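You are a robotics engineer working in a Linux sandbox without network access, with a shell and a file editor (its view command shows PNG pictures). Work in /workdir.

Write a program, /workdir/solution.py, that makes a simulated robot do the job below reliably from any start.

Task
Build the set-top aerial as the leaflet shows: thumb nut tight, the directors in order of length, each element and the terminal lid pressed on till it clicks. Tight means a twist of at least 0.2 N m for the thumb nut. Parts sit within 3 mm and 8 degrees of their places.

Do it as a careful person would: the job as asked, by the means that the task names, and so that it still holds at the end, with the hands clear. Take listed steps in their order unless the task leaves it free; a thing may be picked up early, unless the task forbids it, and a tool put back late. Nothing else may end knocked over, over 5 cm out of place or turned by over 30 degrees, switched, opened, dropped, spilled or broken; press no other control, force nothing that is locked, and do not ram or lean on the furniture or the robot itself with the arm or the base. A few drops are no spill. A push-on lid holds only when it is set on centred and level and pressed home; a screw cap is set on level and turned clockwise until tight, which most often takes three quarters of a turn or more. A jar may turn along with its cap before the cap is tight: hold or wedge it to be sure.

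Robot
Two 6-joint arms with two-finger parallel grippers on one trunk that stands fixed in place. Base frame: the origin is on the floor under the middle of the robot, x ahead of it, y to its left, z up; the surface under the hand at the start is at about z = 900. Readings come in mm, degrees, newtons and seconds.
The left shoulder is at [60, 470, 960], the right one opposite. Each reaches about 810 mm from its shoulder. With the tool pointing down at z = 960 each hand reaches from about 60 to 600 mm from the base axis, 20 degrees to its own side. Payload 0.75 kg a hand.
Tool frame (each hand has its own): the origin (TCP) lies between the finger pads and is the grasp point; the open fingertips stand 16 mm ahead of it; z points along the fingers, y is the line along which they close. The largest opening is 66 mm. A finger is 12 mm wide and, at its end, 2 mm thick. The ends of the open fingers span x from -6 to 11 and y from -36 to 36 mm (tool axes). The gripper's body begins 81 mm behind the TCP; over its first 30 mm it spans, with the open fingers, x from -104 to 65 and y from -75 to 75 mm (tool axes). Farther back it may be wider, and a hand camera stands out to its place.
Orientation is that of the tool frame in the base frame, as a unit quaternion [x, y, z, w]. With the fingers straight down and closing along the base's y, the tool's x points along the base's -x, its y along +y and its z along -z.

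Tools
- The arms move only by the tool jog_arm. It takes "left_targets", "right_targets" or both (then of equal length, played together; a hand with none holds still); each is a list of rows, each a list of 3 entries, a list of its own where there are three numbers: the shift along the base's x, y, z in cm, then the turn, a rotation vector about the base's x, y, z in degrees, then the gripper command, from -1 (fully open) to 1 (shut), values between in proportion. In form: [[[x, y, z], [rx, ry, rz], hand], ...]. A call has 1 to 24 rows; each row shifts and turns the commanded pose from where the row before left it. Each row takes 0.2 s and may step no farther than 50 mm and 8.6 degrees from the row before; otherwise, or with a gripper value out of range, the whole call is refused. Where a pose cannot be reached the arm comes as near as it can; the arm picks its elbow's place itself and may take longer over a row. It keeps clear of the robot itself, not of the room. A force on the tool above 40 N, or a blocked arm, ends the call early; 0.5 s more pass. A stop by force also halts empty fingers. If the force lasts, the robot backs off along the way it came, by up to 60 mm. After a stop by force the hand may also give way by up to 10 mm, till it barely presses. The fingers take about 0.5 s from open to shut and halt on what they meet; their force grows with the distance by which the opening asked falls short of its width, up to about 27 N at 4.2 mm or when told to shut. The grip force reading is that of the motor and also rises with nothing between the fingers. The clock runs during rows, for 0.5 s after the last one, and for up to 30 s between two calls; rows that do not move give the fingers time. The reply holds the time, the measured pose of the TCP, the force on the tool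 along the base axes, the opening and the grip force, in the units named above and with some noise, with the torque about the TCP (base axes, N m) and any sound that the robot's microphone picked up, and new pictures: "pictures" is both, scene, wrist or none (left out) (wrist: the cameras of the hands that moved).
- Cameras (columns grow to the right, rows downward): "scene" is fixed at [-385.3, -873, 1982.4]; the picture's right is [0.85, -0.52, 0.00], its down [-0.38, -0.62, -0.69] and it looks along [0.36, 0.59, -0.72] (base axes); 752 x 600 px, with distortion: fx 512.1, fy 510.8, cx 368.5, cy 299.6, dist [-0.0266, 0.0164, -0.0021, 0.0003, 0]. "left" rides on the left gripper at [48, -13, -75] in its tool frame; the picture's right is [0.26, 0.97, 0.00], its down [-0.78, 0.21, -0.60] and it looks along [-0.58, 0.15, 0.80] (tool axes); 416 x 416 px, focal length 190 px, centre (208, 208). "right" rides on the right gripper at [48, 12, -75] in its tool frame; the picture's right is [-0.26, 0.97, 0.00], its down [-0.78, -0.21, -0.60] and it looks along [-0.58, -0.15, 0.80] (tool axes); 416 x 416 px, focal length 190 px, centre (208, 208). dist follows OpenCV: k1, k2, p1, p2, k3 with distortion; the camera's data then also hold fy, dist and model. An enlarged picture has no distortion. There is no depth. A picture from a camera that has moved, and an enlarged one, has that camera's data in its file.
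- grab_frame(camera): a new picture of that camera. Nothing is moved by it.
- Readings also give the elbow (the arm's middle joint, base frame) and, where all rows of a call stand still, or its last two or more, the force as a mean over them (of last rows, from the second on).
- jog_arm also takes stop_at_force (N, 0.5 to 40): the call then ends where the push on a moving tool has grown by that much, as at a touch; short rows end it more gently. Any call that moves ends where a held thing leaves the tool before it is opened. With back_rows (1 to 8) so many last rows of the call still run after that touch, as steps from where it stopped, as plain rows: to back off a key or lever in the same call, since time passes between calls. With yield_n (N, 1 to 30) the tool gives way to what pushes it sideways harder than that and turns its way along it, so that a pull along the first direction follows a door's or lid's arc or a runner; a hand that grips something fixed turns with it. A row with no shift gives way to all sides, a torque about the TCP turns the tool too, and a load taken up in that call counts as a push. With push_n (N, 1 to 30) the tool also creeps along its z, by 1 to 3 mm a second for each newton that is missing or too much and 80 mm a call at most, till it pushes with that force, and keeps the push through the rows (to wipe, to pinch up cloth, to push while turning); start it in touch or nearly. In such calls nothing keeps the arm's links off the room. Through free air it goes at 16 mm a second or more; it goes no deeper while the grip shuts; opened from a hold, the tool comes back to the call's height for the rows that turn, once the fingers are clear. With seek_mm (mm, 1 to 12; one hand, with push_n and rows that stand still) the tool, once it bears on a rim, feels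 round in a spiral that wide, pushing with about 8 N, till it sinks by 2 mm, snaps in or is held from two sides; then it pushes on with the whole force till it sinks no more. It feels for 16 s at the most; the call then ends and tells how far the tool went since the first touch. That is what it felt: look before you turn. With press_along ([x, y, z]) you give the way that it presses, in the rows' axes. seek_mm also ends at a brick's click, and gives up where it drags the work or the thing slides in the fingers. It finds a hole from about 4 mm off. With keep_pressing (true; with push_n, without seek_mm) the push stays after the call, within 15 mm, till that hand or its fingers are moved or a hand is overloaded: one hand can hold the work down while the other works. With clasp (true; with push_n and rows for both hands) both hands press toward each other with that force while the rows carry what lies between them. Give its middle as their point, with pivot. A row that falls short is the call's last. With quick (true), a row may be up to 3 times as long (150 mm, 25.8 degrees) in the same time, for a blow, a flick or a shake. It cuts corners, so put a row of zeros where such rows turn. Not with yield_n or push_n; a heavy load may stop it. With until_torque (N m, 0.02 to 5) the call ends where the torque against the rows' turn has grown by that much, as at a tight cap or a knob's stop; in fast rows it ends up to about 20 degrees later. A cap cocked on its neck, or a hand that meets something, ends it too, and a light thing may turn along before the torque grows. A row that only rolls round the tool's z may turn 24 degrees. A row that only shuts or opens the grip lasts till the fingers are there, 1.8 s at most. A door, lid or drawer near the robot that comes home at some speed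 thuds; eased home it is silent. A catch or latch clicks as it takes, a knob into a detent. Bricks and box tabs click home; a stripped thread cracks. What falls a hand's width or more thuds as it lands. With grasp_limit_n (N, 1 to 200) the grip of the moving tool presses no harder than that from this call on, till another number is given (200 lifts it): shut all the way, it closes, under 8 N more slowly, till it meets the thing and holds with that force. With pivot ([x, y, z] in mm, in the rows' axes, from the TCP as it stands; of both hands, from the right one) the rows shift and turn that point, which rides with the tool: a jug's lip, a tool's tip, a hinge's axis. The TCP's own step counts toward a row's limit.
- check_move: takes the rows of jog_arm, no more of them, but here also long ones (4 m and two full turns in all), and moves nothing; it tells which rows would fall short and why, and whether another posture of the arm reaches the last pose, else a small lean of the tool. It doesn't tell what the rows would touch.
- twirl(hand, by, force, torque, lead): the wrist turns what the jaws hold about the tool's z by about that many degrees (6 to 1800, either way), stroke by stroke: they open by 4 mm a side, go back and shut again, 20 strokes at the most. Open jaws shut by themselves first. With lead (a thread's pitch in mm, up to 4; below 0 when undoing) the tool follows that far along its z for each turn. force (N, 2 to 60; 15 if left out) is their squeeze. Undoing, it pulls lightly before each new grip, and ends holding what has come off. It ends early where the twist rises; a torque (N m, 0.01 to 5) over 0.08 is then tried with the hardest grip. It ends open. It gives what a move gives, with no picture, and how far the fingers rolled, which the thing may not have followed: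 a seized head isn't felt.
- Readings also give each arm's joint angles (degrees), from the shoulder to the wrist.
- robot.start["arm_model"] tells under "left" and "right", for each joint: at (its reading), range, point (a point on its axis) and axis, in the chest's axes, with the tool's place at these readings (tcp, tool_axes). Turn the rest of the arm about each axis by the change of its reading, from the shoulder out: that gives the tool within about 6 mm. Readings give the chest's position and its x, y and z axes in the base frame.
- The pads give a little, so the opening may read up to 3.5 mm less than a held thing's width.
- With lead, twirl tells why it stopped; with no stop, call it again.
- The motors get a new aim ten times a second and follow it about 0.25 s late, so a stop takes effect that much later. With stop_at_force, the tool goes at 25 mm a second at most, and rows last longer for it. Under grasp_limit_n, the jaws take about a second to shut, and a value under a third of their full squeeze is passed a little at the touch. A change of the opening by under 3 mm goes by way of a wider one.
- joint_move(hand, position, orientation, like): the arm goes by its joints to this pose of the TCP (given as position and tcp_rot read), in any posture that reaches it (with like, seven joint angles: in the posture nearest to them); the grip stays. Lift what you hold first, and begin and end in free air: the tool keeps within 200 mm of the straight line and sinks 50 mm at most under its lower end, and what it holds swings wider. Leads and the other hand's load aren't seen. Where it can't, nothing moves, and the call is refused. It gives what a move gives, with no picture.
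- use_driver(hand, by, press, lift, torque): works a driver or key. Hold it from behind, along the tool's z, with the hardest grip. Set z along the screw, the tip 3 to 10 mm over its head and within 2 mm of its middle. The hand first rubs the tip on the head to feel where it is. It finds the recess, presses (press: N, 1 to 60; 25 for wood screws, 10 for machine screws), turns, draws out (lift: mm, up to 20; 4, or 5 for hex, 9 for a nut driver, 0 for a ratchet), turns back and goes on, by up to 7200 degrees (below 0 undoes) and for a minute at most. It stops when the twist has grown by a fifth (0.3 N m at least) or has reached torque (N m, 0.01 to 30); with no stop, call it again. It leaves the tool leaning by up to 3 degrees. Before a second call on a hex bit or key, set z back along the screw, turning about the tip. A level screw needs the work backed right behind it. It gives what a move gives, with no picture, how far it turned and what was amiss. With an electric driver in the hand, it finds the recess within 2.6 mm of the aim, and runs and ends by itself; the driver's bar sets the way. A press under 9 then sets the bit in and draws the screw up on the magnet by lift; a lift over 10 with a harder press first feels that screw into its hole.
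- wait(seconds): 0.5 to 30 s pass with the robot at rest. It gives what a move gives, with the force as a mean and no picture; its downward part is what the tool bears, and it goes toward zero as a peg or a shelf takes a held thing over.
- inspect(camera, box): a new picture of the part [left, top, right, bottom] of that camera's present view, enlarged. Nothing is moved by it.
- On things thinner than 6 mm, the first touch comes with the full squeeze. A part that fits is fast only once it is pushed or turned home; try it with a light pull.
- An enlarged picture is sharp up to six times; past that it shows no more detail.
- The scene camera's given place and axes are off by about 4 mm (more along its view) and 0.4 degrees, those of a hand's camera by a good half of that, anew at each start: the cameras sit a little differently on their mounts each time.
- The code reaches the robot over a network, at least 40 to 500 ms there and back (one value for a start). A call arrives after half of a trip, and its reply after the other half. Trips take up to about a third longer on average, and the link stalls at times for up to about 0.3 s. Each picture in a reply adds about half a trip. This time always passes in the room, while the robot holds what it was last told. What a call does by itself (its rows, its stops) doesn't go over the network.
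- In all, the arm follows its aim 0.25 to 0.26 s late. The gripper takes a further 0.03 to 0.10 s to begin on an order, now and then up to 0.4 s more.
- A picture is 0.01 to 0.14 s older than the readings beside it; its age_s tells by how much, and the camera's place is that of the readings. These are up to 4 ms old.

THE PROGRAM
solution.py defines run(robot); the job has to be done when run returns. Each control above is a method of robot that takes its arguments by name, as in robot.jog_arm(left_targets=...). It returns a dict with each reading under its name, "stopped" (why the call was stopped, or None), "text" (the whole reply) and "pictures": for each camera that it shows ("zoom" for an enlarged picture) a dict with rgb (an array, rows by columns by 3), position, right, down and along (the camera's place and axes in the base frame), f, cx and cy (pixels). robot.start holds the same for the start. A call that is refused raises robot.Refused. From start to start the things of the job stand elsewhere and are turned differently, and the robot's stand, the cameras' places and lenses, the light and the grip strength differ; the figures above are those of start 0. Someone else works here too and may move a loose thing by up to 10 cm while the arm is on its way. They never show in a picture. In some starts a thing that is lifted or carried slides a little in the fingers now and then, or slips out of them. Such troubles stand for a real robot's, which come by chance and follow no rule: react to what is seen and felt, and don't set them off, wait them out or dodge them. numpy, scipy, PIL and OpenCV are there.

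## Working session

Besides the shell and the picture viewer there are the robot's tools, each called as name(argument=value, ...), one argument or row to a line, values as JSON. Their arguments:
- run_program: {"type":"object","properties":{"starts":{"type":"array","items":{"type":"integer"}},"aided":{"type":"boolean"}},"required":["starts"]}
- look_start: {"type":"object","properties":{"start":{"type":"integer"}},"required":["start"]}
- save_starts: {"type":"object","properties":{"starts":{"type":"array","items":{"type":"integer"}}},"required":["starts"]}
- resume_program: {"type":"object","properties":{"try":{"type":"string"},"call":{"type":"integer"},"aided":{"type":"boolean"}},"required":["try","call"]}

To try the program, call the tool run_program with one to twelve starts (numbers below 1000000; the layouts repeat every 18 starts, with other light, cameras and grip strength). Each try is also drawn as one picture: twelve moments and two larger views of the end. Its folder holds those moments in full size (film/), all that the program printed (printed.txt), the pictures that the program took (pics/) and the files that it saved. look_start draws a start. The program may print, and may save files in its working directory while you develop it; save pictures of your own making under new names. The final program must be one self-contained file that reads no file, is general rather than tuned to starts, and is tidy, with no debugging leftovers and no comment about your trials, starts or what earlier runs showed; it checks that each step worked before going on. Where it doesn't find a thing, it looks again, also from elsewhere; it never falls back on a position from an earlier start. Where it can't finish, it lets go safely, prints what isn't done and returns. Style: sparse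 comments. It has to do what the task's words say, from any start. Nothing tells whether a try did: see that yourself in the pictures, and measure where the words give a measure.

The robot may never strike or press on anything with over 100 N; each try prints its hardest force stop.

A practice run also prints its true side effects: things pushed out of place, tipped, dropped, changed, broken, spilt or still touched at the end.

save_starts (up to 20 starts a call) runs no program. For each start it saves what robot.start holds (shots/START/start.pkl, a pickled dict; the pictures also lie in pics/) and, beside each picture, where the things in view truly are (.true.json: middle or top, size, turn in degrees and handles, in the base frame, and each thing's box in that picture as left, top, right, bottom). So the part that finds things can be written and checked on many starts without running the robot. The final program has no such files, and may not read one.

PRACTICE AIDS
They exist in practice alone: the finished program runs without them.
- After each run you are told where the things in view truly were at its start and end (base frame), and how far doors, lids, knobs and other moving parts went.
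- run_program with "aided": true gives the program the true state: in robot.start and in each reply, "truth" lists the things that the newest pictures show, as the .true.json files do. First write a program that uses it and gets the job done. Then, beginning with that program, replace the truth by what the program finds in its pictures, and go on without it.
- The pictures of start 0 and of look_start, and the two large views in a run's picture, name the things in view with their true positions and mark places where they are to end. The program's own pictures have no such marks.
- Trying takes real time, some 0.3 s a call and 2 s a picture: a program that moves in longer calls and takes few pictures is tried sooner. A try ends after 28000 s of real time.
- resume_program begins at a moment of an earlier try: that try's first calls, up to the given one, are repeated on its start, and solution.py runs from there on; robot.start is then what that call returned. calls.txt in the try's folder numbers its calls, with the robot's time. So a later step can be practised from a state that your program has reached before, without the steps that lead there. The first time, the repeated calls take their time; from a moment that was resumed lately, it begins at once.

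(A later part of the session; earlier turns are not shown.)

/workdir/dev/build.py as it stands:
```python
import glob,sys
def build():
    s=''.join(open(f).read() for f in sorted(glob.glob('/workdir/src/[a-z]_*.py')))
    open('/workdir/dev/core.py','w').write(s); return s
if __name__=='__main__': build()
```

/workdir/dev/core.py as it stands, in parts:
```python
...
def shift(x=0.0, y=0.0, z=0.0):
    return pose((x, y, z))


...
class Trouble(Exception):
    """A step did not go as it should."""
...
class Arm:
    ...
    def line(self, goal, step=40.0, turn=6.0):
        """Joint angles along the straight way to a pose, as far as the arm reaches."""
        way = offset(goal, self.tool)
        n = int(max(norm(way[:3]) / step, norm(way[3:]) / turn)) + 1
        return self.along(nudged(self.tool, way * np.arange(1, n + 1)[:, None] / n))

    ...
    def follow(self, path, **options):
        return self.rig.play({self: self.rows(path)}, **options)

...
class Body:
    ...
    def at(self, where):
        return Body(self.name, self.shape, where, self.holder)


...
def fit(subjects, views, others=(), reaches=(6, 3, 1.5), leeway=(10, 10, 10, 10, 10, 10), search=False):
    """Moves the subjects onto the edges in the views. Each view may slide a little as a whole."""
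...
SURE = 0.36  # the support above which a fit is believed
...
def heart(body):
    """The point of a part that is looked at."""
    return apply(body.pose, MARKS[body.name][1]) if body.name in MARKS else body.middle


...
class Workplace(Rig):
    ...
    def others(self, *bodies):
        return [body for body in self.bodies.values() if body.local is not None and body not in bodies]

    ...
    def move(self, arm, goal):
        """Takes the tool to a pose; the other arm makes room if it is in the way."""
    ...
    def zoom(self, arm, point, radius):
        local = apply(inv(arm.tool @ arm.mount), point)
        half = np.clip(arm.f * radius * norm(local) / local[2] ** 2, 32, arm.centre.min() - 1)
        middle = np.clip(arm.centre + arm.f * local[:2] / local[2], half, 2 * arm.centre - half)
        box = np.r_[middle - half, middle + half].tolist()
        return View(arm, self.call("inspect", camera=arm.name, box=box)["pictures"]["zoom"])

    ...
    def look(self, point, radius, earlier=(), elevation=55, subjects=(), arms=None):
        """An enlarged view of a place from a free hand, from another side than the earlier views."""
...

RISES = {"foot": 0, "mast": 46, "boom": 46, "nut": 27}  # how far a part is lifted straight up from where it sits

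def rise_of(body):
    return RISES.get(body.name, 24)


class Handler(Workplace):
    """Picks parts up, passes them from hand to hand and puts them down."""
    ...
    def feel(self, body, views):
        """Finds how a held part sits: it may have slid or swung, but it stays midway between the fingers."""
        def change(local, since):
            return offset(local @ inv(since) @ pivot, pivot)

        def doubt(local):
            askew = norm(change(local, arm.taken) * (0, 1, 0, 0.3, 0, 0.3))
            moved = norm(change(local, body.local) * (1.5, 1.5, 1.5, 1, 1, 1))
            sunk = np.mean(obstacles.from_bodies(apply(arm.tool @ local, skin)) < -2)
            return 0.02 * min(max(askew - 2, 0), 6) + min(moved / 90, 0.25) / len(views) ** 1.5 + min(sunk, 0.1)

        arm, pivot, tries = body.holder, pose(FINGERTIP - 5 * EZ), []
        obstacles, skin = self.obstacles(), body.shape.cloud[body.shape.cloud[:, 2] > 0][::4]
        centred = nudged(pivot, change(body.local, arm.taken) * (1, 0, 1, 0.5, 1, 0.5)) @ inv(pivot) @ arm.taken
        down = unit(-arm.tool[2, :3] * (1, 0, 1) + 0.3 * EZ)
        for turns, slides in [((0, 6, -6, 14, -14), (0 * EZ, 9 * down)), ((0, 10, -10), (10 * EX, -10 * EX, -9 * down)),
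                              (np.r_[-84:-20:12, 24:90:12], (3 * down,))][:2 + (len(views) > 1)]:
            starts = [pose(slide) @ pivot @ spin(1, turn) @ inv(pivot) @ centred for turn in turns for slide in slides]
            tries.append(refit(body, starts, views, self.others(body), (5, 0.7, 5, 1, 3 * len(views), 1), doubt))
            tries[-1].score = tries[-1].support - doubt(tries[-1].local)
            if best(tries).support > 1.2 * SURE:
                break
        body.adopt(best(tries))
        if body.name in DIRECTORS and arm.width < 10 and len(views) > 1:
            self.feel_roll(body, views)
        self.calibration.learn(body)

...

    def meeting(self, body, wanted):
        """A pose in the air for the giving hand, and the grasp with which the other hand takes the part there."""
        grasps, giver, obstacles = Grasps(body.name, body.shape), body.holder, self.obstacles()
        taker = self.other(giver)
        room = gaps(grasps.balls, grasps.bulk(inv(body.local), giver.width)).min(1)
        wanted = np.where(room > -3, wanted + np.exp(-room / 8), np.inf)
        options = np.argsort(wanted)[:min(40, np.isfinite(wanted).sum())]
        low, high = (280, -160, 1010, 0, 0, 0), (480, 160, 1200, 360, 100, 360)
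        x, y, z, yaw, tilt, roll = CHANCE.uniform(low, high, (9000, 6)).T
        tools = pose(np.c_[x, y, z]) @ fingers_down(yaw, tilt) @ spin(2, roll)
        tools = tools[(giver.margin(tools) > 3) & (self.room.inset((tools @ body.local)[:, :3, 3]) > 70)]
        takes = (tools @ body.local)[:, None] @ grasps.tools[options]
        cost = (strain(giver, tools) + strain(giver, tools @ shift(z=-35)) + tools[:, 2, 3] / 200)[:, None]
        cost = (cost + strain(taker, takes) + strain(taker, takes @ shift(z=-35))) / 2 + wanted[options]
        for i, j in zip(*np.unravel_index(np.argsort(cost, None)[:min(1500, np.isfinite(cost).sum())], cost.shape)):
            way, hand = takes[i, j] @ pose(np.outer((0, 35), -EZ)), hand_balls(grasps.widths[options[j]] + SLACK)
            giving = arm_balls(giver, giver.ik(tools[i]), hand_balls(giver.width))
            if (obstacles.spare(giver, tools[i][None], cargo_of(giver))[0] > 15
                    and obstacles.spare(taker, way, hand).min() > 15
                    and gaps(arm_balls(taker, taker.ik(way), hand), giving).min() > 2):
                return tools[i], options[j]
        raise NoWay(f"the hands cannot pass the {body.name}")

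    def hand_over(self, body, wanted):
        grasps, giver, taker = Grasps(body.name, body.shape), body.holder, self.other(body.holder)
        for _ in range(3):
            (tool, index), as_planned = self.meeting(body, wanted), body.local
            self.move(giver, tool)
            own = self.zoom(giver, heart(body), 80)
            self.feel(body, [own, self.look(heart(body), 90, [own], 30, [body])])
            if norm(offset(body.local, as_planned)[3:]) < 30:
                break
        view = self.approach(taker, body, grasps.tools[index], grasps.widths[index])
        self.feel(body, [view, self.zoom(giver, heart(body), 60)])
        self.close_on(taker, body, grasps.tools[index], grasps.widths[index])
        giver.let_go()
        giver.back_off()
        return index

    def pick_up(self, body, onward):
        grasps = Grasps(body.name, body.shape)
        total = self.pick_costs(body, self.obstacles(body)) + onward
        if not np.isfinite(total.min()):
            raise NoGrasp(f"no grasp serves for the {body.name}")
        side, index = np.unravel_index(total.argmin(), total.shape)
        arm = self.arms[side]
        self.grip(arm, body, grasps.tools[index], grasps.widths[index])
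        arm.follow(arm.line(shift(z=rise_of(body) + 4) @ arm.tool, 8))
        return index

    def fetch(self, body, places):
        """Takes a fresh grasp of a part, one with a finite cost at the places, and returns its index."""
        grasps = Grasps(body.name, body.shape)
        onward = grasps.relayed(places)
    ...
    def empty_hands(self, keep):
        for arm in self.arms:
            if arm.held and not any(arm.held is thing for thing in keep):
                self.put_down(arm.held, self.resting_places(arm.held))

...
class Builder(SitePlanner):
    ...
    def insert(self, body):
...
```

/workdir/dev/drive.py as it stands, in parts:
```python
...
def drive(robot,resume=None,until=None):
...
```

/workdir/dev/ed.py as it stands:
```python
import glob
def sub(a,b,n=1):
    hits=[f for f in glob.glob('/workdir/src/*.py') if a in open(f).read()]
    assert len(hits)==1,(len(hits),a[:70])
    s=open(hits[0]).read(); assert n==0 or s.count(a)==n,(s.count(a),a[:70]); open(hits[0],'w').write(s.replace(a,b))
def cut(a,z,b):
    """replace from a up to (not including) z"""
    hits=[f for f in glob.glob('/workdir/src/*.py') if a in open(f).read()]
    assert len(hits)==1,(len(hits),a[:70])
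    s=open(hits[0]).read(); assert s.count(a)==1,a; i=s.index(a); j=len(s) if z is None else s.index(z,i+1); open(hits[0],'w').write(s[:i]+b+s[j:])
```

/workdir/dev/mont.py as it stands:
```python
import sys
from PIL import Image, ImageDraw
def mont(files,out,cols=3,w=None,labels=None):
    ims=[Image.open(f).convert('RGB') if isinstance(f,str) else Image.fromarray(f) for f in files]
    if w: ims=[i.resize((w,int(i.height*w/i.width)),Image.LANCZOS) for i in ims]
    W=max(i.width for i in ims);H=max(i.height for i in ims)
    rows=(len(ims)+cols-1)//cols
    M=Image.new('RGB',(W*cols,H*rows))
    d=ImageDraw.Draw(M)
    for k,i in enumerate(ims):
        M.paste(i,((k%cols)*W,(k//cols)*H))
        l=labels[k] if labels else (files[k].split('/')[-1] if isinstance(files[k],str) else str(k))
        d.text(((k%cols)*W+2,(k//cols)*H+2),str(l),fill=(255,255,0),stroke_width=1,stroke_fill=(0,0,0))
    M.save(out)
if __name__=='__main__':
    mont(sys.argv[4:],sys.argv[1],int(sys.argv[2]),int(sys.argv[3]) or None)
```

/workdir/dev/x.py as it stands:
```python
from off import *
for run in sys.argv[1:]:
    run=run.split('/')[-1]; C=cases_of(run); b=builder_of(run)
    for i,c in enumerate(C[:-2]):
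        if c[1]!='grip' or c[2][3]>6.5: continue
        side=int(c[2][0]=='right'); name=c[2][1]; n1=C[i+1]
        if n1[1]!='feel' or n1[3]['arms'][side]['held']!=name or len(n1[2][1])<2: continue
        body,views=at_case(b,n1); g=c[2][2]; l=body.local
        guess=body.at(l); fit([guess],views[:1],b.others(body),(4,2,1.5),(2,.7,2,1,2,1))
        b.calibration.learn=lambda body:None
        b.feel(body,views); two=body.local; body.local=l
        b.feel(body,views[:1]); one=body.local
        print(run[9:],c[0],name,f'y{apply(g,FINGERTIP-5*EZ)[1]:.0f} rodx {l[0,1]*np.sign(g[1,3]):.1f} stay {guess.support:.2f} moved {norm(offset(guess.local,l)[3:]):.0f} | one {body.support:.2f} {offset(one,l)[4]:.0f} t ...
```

```bash
cd /workdir/dev && python - <<'E'
from ed import *
sub('''            own = self.zoom(giver, heart(body), 80)
            self.feel(body, [own, self.look(heart(body), 90, [own], 30, [body])])
''','''            self.look_over(body)
''')
sub('''    def meeting(self, body, wanted):''','''    def look_over(self, body):
        own = self.zoom(body.holder, heart(body), 80)
        self.feel(body, [own, self.look(heart(body), 90, [own], 30, [body])])

    def has_swung(self, body):
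        """Whether the hand's own camera shows that a part is no longer as it was taken."""
        guess = body.at(body.local)
        fit([guess], [self.zoom(body.holder, heart(body), 80)], self.others(body), (4, 2, 1.5), (2, 0.7, 2, 1, 2, 1))
        return sum(trace.weight.sum() for trace in guess.traces) > 10 and guess.support < 0.35 * SURE

    def meeting(self, body, wanted):''')
sub('''        arm.follow(arm.line(shift(z=rise_of(body) + 4) @ arm.tool, 8))
        return index
''','''        arm.follow(arm.line(shift(z=rise_of(body) + 4) @ arm.tool, 8))
        if arm.width < ROD_GRIP and self.has_swung(body):  # its saddle may still hang in the board's hole
            self.move(arm, shift(z=40) @ arm.tool)
            self.look_over(body)
        return index
''')
sub('arm.width < 10 and len(views) > 1','arm.width < ROD_GRIP and len(views) > 1')
sub('''RISES = {"foot": 0,''','''ROD_GRIP = 8.0  # fingers that are closer than this hold a part by its rod
RISES = {"foot": 0,''')
E
python build.py; sed -i 's/stay {guess.support:.2f}/stay {guess.support:.2f} w {sum(t.weight.sum() for t in guess.traces):.0f}/; /b.feel(body,views/d; s/| one.*two {offset(two,l)\[4\]:.0f}//' x.py
R=($(ls -d ../runs/048*)); (NB=1 python x.py ${R[@]:0:6} > ../tmp/r1.txt & NB=1 python x.py ${R[@]:6} > ../tmp/r2.txt; wait); cat ../tmp/r1.txt ../tmp/r2.txt | sort -k8,8n | head -14; cd ..; grep -n -B4 -A3 "^ROD_GRIP" dev/core.py
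```

```text
1822 613 red y-78 rodx 0.8 stay 0.00 w 0 moved 0 
1822 754 yellow y-69 rodx 0.6 stay 0.00 w 0 moved 0 
1827 795 green y-40 rodx 0.8 stay 0.03 w 9 moved 0 
1829 826 green y-40 rodx 0.9 stay 0.24 w 9 moved 0 
138 543 orange y-40 rodx 0.9 stay 0.29 w 26 moved 0 
1827 461 reflector y45 rodx 0.8 stay 0.29 w 87 moved 1 
131 537 red y40 rodx 0.8 stay 0.31 w 11 moved 0 
138 496 red y40 rodx 0.8 stay 0.32 w 21 moved 0 
138 659 blue y-40 rodx 1.0 stay 0.34 w 42 moved 1 
131 674 green y40 rodx 0.8 stay 0.37 w 15 moved 0 
1822 702 orange y-40 rodx 0.9 stay 0.39 w 14 moved 0 
212 736 yellow y69 rodx 0.9 stay 0.42 w 16 moved 0 
1828 65 blue y40 rodx -1.0 stay 0.43 w 84 moved 1 
1829 684 red y-78 rodx -1.0 stay 0.43 w 17 moved 0 
1814-
1815-
1816-# ---------------------------------------------------------------- handling parts
1817-
1818:ROD_GRIP = 8.0  # fingers that are closer than this hold a part by its rod
1819-RISES = {"foot": 0, "mast": 46, "boom": 46, "nut": 27}  # how far a part is lifted straight up from where it sits
1820-
1821-
```

```bash
cd /workdir/dev && python - <<'E'
from ed import *
sub('return sum(trace.weight.sum() for trace in guess.traces) > 10 and guess.support','return bool(guess.traces) and guess.support')
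E
cd ..; dev/use runs/048_start1827/ck_790_fit_part_green.pkl fit_part_blue; cat solution.py
```

```text
import sys; sys.path.insert(0,'/workdir/dev')
from drive import drive
def run(robot): drive(robot,'/workdir/runs/048_start1827/ck_790_fit_part_green.pkl','fit_part_blue')
```

resume_program(
  try="048_start1827",
  call=790,
  aided=true,
)

```text
start 1827: the program ran to its end; ended at 1814 s after 51 calls; force stops 0; side effects: none; picture: runs/050_start1827/film.png
truly, at the start (base frame, mm): aerial foot middle [507.0, -6.0, 923.0], turned -89.0 degrees; mast middle [393.0, -212.0, 963.0], turned 23.0 degrees; boom middle [326.0, 33.0, 907.0], turned -88.0 degrees; thumb nut middle [306.0, -269.0, 909.0], turned -23.0 degrees; reflector middle [455.0, -450.0, 954.0], turned -90.0 degrees; dipole middle [455.0, -390.0, 930.0], turned -90.0 degrees; director middle [492.0, 322.0, 926.0], turned -88.0 degrees; director middle [424.0, 468.0, 911.0], turned -171.0 degrees; director middle [495.0, 250.0, 926.0], turned -88.0 degrees; director middle [491.0, 358.0, 926.0], turned -88.0 degrees; director middle [496.0, 214.0, 926.0], turned -88.0 degrees; director middle [333.0, 322.0, 911.0], turned 0.0 degrees; director middle [436.0, 165.0, 911.0], turned -92.0 degrees; terminal lid middle [460.0, -178.0, 908.0], turned -109.0 degrees; director board middle [492.0, 322.0, 912.0], turned -88.0 degrees; fittings board middle [455.0, -370.0, 915.0], turned -90.0 degrees
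truly, at the end (base frame, mm): aerial foot middle [412.0, -121.0, 923.0], turned -94.0 degrees; mast middle [412.0, -120.0, 975.0], turned 86.0 degrees; boom middle [408.0, -169.0, 1017.0], turned -95.0 degrees; thumb nut middle [412.0, -119.0, 1031.0], turned -157.0 degrees; reflector middle [426.0, 41.0, 1050.0], turned 84.0 degrees; dipole middle [421.0, -21.0, 1028.0], turned 85.0 degrees; director middle [416.0, -77.0, 1025.0], turned 85.0 degrees; director middle [409.0, -160.0, 1027.0], turned -94.0 degrees; director middle [405.0, -204.0, 1027.0], turned 85.0 degrees; director middle [402.0, -248.0, 1028.0], turned 86.0 degrees; director middle [497.0, 214.0, 926.0], turned -88.0 degrees; director middle [333.0, 322.0, 911.0], turned 0.0 degrees; director middle [436.0, 165.0, 911.0], turned -92.0 degrees; terminal lid middle [421.0, -21.0, 1045.0], turned -95.0 degrees; fittings board middle [455.0, -370.0, 915.0], turned -90.0 degrees; lid middle [490.0, -605.0, 1110.0], turned -90.0 degrees
0 prints: 
calls 841 real 117 cpu 10 mem 164
```

```bash
cd /workdir; dev/lg 050_start1827 788 830 1; cd runs/050_start1827/pics; python ../../../dev/mont.py /workdir/tmp/m.png 4 400 $(ls *zoom.png | sort -n | sed -n 3,10p)
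```

```text
#791 L [443.7 277.7 1126.8] F[-1.1 0.6 0.5] w20.5/0.1 
#793 L [525.2 453.8 1047.4] F[0.5 -0.4 2.6] w20.5/0.1 
794 < examine green [] -> True (487.4 357.0 925.1 y-88 t0.8) s0.78 [d[-3.6 -1. 1.1] y-88 t0.0] 
794 > fetch green 
794 > grip left green (7.7 -43.7 14.7 y-116 t125.4) 5
#795 L [428.6 315.3 983.3] F[0.4 -0.7 2.3] w20.5/0.0 
#796 L [426.0 316.4 957.9] F[0.1 -0.2 3.5] w20.5/0.1 
#798 L [434.7 327.0 948.5] F[0.0 0.0 2.5] w20.5/0.0 
#799 L [445.8 337.9 933.6] F[0.5 -1.7 2.0] w20.5/0.1 
#800 L [445.9 338.3 937.2] F[4.1 -4.0 -2.8] w20.5/0.2 
#801 L [445.2 339.3 937.6] F[1.8 -1.2 -0.7] w4.8/31.6 
#802 L [446.8 338.9 965.2] F[1.0 -0.3 -4.3] w4.8/32.2 
803 > hand_over green 
#804 R [289.7 -356.9 1187.1] F[3.3 1.9 5.1] w32.9/0.1 
#805 R [277.9 -366.4 1189.4] F[3.3 1.8 2.8] w32.9/0.0 
#806 L [349.9 -93.3 1081.5] F[-2.7 8.3 -2.3] w4.8/32.1 
#807 L [349.3 -97.2 1081.7] F[-1.8 4.6 -0.3] w4.8/31.7 
#809 R [325.5 -279.8 1164.2] F[3.6 1.0 2.8] w32.9/0.1 
810 < feel green [v808 v810] -> (368.3 -131.9 1062.6 y-165 t11.8) s0.47 [d[-5.2 -1.7 1. ] y-166 t13.0] 
#811 R [388.0 -143.2 1109.6] F[-8.8 -6.2 -6.0] w33.5/0.0 
813 < feel green [v812 v813] -> (367.9 -132.4 1061.4 y-166 t12.4) s0.46 [d[-4.6 -1.2 0.3] y-166 t13.0] 
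#814 R [382.7 -138.9 1095.3] F[11.5 6.8 4.8] w33.5/0.0 
#815 R [377.6 -136.7 1076.6] F[10.1 6.9 4.4] w33.5/0.0 
#816 R [376.5 -135.0 1075.9] F[-8.4 -6.0 -4.0] w33.5/0.0 
#817 R [377.2 -134.7 1075.8] F[-8.1 -6.7 1.1] w16.8/32.0 
#818 L [348.6 -98.7 1079.6] F[-0.8 2.0 -0.5] w20.7/0.1 
#819 L [328.3 -80.1 1100.2] F[4.7 -11.1 1.0] w20.7/0.1 
819 < hand_over green  -> 11 2s
819 > insert green
#820 R [399.6 -200.4 1175.7] F[4.2 4.1 1.9] w16.8/32.4 
#821 R [399.9 -227.6 1105.5] F[6.5 7.1 4.3] w16.8/31.9 
#822 R [393.8 -246.5 1068.8] F[5.1 5.0 2.5] w16.8/31.6 
#824 L [290.8 -70.5 1096.9] F[2.2 -8.4 1.1] w20.7/0.0 
#825 L [258.7 -75.6 1077.7] F[1.2 -7.2 -0.9] w20.7/0.0 
826 < feel green [v823 v826] -> (396.2 -251.8 1053.9 y-95 t1.8) s0.57 [d[-5.8 -1.7 0.9] y85 t2.0] 
826 < track boom [v823 v826] -> True (403.0 -169.6 1010.1 y-95 t1.4) s0.66 [d[-4.9 -0.5 1.1] y-95 t1.0] 
826 < watch green 1 -> True (396.2 -251.7 1053.8 y-95 t1.8) s0.56 [d[-5.8 -1.6 0.8] y85 t2.0] 
#827 R [394.3 -244.8 1056.3] F[0.1 0.9 2.6] w16.8/31.8 
#830 L [310.2 -21.0 1234.0] F[-1.4 6.5 -4.2] w20.7/0.0 
```

View /workdir/tmp/m.png

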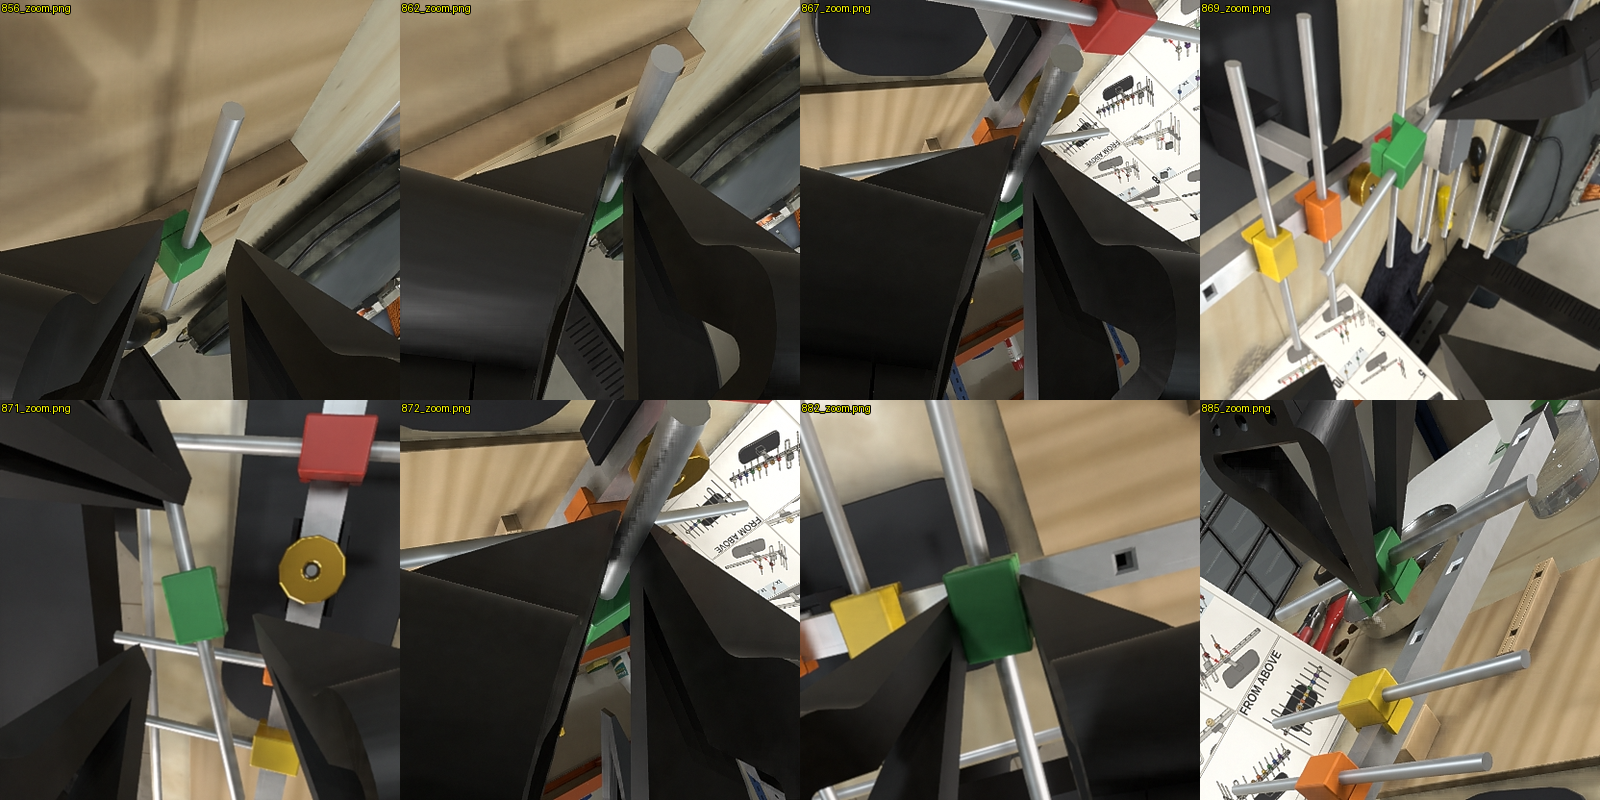

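```bash
cd /workdir; cat > solution.py <<'X'
import sys; sys.path.insert(0,'/workdir/dev')
from drive import drive
import core
core.Handler.has_swung=lambda s,b:True
ho=core.Handler.hand_over; n=[0]
def once(s,b,w):
    n[0]+=1
    if n[0]==1: s.empty_hands(()); raise core.Trouble('practice: set down')
    return ho(s,b,w)
core.Handler.hand_over=once
def run(robot): drive(robot,'/workdir/runs/048_start1827/ck_790_fit_part_green.pkl','fit_part_blue')
X
```

```text
(no output)
```

resume_program(
  try="048_start1827",
  call=790,
  aided=true,
)

```text
start 1827: the program ran to its end; ended at 1911 s after 106 calls; force stops 0; side effects: none; picture: runs/051_start1827/film.png
truly, at the start (base frame, mm): aerial foot middle [507.0, -6.0, 923.0], turned -89.0 degrees; mast middle [393.0, -212.0, 963.0], turned 23.0 degrees; boom middle [326.0, 33.0, 907.0], turned -88.0 degrees; thumb nut middle [306.0, -269.0, 909.0], turned -23.0 degrees; reflector middle [455.0, -450.0, 954.0], turned -90.0 degrees; dipole middle [455.0, -390.0, 930.0], turned -90.0 degrees; director middle [492.0, 322.0, 926.0], turned -88.0 degrees; director middle [424.0, 468.0, 911.0], turned -171.0 degrees; director middle [495.0, 250.0, 926.0], turned -88.0 degrees; director middle [491.0, 358.0, 926.0], turned -88.0 degrees; director middle [496.0, 214.0, 926.0], turned -88.0 degrees; director middle [333.0, 322.0, 911.0], turned 0.0 degrees; director middle [436.0, 165.0, 911.0], turned -92.0 degrees; terminal lid middle [460.0, -178.0, 908.0], turned -109.0 degrees; director board middle [492.0, 322.0, 912.0], turned -88.0 degrees; fittings board middle [455.0, -370.0, 915.0], turned -90.0 degrees
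truly, at the end (base frame, mm): aerial foot middle [412.0, -121.0, 923.0], turned -94.0 degrees; mast middle [413.0, -120.0, 975.0], turned 86.0 degrees; boom middle [409.0, -169.0, 1017.0], turned -95.0 degrees; thumb nut middle [413.0, -119.0, 1031.0], turned -157.0 degrees; reflector middle [426.0, 41.0, 1050.0], turned 84.0 degrees; dipole middle [421.0, -21.0, 1028.0], turned 85.0 degrees; director middle [416.0, -77.0, 1025.0], turned 85.0 degrees; director middle [409.0, -160.0, 1027.0], turned -94.0 degrees; director middle [406.0, -204.0, 1028.0], turned 85.0 degrees; director middle [402.0, -248.0, 1028.0], turned 84.0 degrees; director middle [497.0, 214.0, 926.0], turned -88.0 degrees; director middle [333.0, 322.0, 911.0], turned 0.0 degrees; director middle [436.0, 165.0, 911.0], turned -92.0 degrees; terminal lid middle [421.0, -20.0, 1045.0], turned -95.0 degrees; fittings board middle [455.0, -370.0, 915.0], turned -90.0 degrees; leaflet middle [765.0, -225.0, 1033.0], turned -90.0 degrees
1 prints: practice: set down.
calls 896 real 192 cpu 20 mem 197
```

```bash
cd /workdir; dev/lg 051_start1827 788 900 0 | head -60
```

```text
794 < examine green [] -> True (487.9 357.2 924.9 y-88 t2.5) s0.76 [d[-3.1 -0.9 0.9] y-88 t0.0] 
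794 > fetch green 
794 > grip left green (7.7 -43.7 14.7 y-116 t125.4) 5
807 < feel green [v805 v807] -> (489.8 359.7 994.0 y-90 t2.7) s0.56 [d[-4.3 1.7 1.5] y-88 t0.0] 
807 > hand_over green 
807 > put_down green 
809 < feel green [v809] -> (407.9 512.2 933.8 y-63 t0.3) s0.43 [d[-4.1 0.2 0.3] y-61 t3.0] 
813 < put_down green  -> (409.4 515.0 908.5 y-63 t0.7) s0.43 [d[-3.7 2. -0.5] y-60 t0.0] 
813 ! hand_over green  :: practice: set down
813 ! fetch green  :: practice: set down
813 PRINT Trying again: practice: set down.
813 > withdraw 
813 > find_aerial 
819 < track foot [v816 v819] -> True (408.4 -119.9 900.7 y-94 t0.0) s0.53 [d[-3.6 1.1 1.7] y-94 t0.0] 
819 < review foot -> True 
823 < track mast [v821 v823] -> True (407.5 -121.8 913.7 y-94 t0.9) s0.54 [d[-4.5 -0.8 1.2] y86 t1.0] 
823 < review mast -> True 
827 < track boom [v825 v827] -> True (404.2 -169.1 1010.0 y-95 t1.5) s0.55 [d[-3.9 0.1 1. ] y-95 t1.0] 
827 < review boom -> True 
827 < find_aerial -> 3s
827 > locate green
832 < examine green [] -> True (409.4 513.6 910.3 y-60 t3.2) s0.76 [d[-3.6 0.4 1.3] y-60 t0.0] 
832 > fetch green 
832 > grip left green (0.0 -73.4 14.2 y90 t145.0) 5
844 < feel green [v841 v844] -> (409.1 513.1 981.4 y-60 t1.5) s0.54 [d[-2.9 1. 2.4] y-60 t1.0] 
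844 > hand_over green 
850 < feel green [v848 v850] -> (417.1 -55.7 1110.7 y-107 t42.3) s0.53 [d[-6.2 0.2 0.1] y-109 t42.0] 
854 < feel green [v853 v854] -> (419.8 -57.2 1110.0 y-107 t43.1) s0.65 [d[-2.6 -1.2 -0.2] y-109 t42.0] 
859 < hand_over green  -> 11 2s
859 > insert green
866 < feel green [v862 v866] -> (398.2 -248.1 1052.4 y-94 t1.1) s0.55 [d[-5.8 -1.1 0.9] y85 t2.0] 
866 < track boom [v862 v866] -> True (402.8 -169.2 1010.8 y-95 t1.3) s0.80 [d[-5.2 0. 1.8] y-95 t1.0] 
866 < watch green 1 -> True (398.2 -248.0 1052.3 y-94 t1.0) s0.53 [d[-5.7 -1. 0.8] y85 t2.0] 
871 < feel green [v868 v869 v871] -> (395.3 -249.5 1042.0 y-95 t2.0) s0.58 [d[-5.8 -1.4 0.5] y85 t2.0] 
871 < track boom [v868 v869 v871] -> True (403.1 -169.9 1010.3 y-95 t1.5) s0.75 [d[-4.7 -0.8 1.3] y-95 t1.0] 
871 < watch green 2 -> True (395.3 -249.5 1041.8 y-95 t2.1) s0.54 [d[-5.7 -1.4 0.3] y85 t2.0] 
875 < lower green (389.3 -247.9 1044.0 y-5 t160.7) -> True (399.0 -251.9 1028.9 y-95 t1.4) s0.54 [d[-6. -1.8 1.4] y85 t2.0] 
#881 R [392.4 -252.4 1031.9] F[-0.6 -5.5 15.1] w16.8/31.6 ['heard: snap']
881 < press green 10 -> True (394.9 -255.3 1017.0 y-95 t3.5) s0.54 [d[-5.1 -1.5 0.5] y84 t3.0] 
#882 R [392.1 -252.9 1031.9] F[-2.0 -6.1 14.9] w32.1/0.0 ['heard: pop']
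883 < insert green -> (394.9 -255.3 1017.0 y-95 t3.5) s0.54 [d[-5.1 -6.5 -9.5] y86 t1.0] 3s
886 < track boom [v884 v886] -> True (403.9 -169.1 1011.6 y-95 t1.0) s0.64 [d[-5. 0. 2.6] y-95 t1.0] 
886 < track green [v884 v886] -> True (396.6 -249.5 1028.3 y-94 t0.8) s0.63 [d[-5.4 -1.4 0.8] y86 t1.0] 
886 < review green -> True 
886 > press_again green
886 > grip right green (0.0 3.2 19.5 y-90 t180.0) 18
#894 R [406.7 -250.5 1038.5] F[1.6 1.1 7.6] w16.8/32.4 ['heard: snap']
894 < press green 15 -> True (397.7 -253.3 1022.0 y-96 t1.3) s0.63 [d[-5.2 -1.3 0.5] y85 t2.0] 
896 == fit_part_blue call 896 time 1911 real 192 cpu 20
```

```bash
cd /workdir; python dev/build.py; cp dev/core.py solution.py; cp solution.py tmp/final_v4.py; awk 'length>120' solution.py; python -m pyflakes solution.py 2>&1 | head; grep -n -i "open(\|truth\|pickle\|/workdir\|start [0-9]\|trial\|debug" solution.py; sed -n 1,27p solution.py; diff tmp/final_v3.py solution.py | grep -c '^[<>]'; cd /tmp && python -c "import runpy; print('run' in runpy.run_path('/workdir/solution.py'))"; ls /workdir/runs | grep -c "start18[4-7][0-9]"; df -h /workdir | tail -1
```

```text
python3.13: No module named pyflakes
"""Builds the set-top aerial with two arms.

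The arms calibrate themselves from their hand cameras, every part is located by fitting
its shape to pictures, and each fitting is watched and checked before the next one.
Units: mm, degrees, newtons.
"""
import contextlib
import copy
import functools
import itertools

import cv2
import numpy as np
from scipy import ndimage
from scipy.sparse.csgraph import dijkstra
from scipy.spatial import ConvexHull, cKDTree
from scipy.spatial.distance import cdist
from scipy.spatial.transform import Rotation

TABLE = 900.0
EX, EY, EZ = np.eye(3)
CHANCE = np.random.default_rng(0)
inv = np.linalg.inv


# ---------------------------------------------------------------- geometry

64
True
0
/dev/vda        252G   19G   64G  23% /
```

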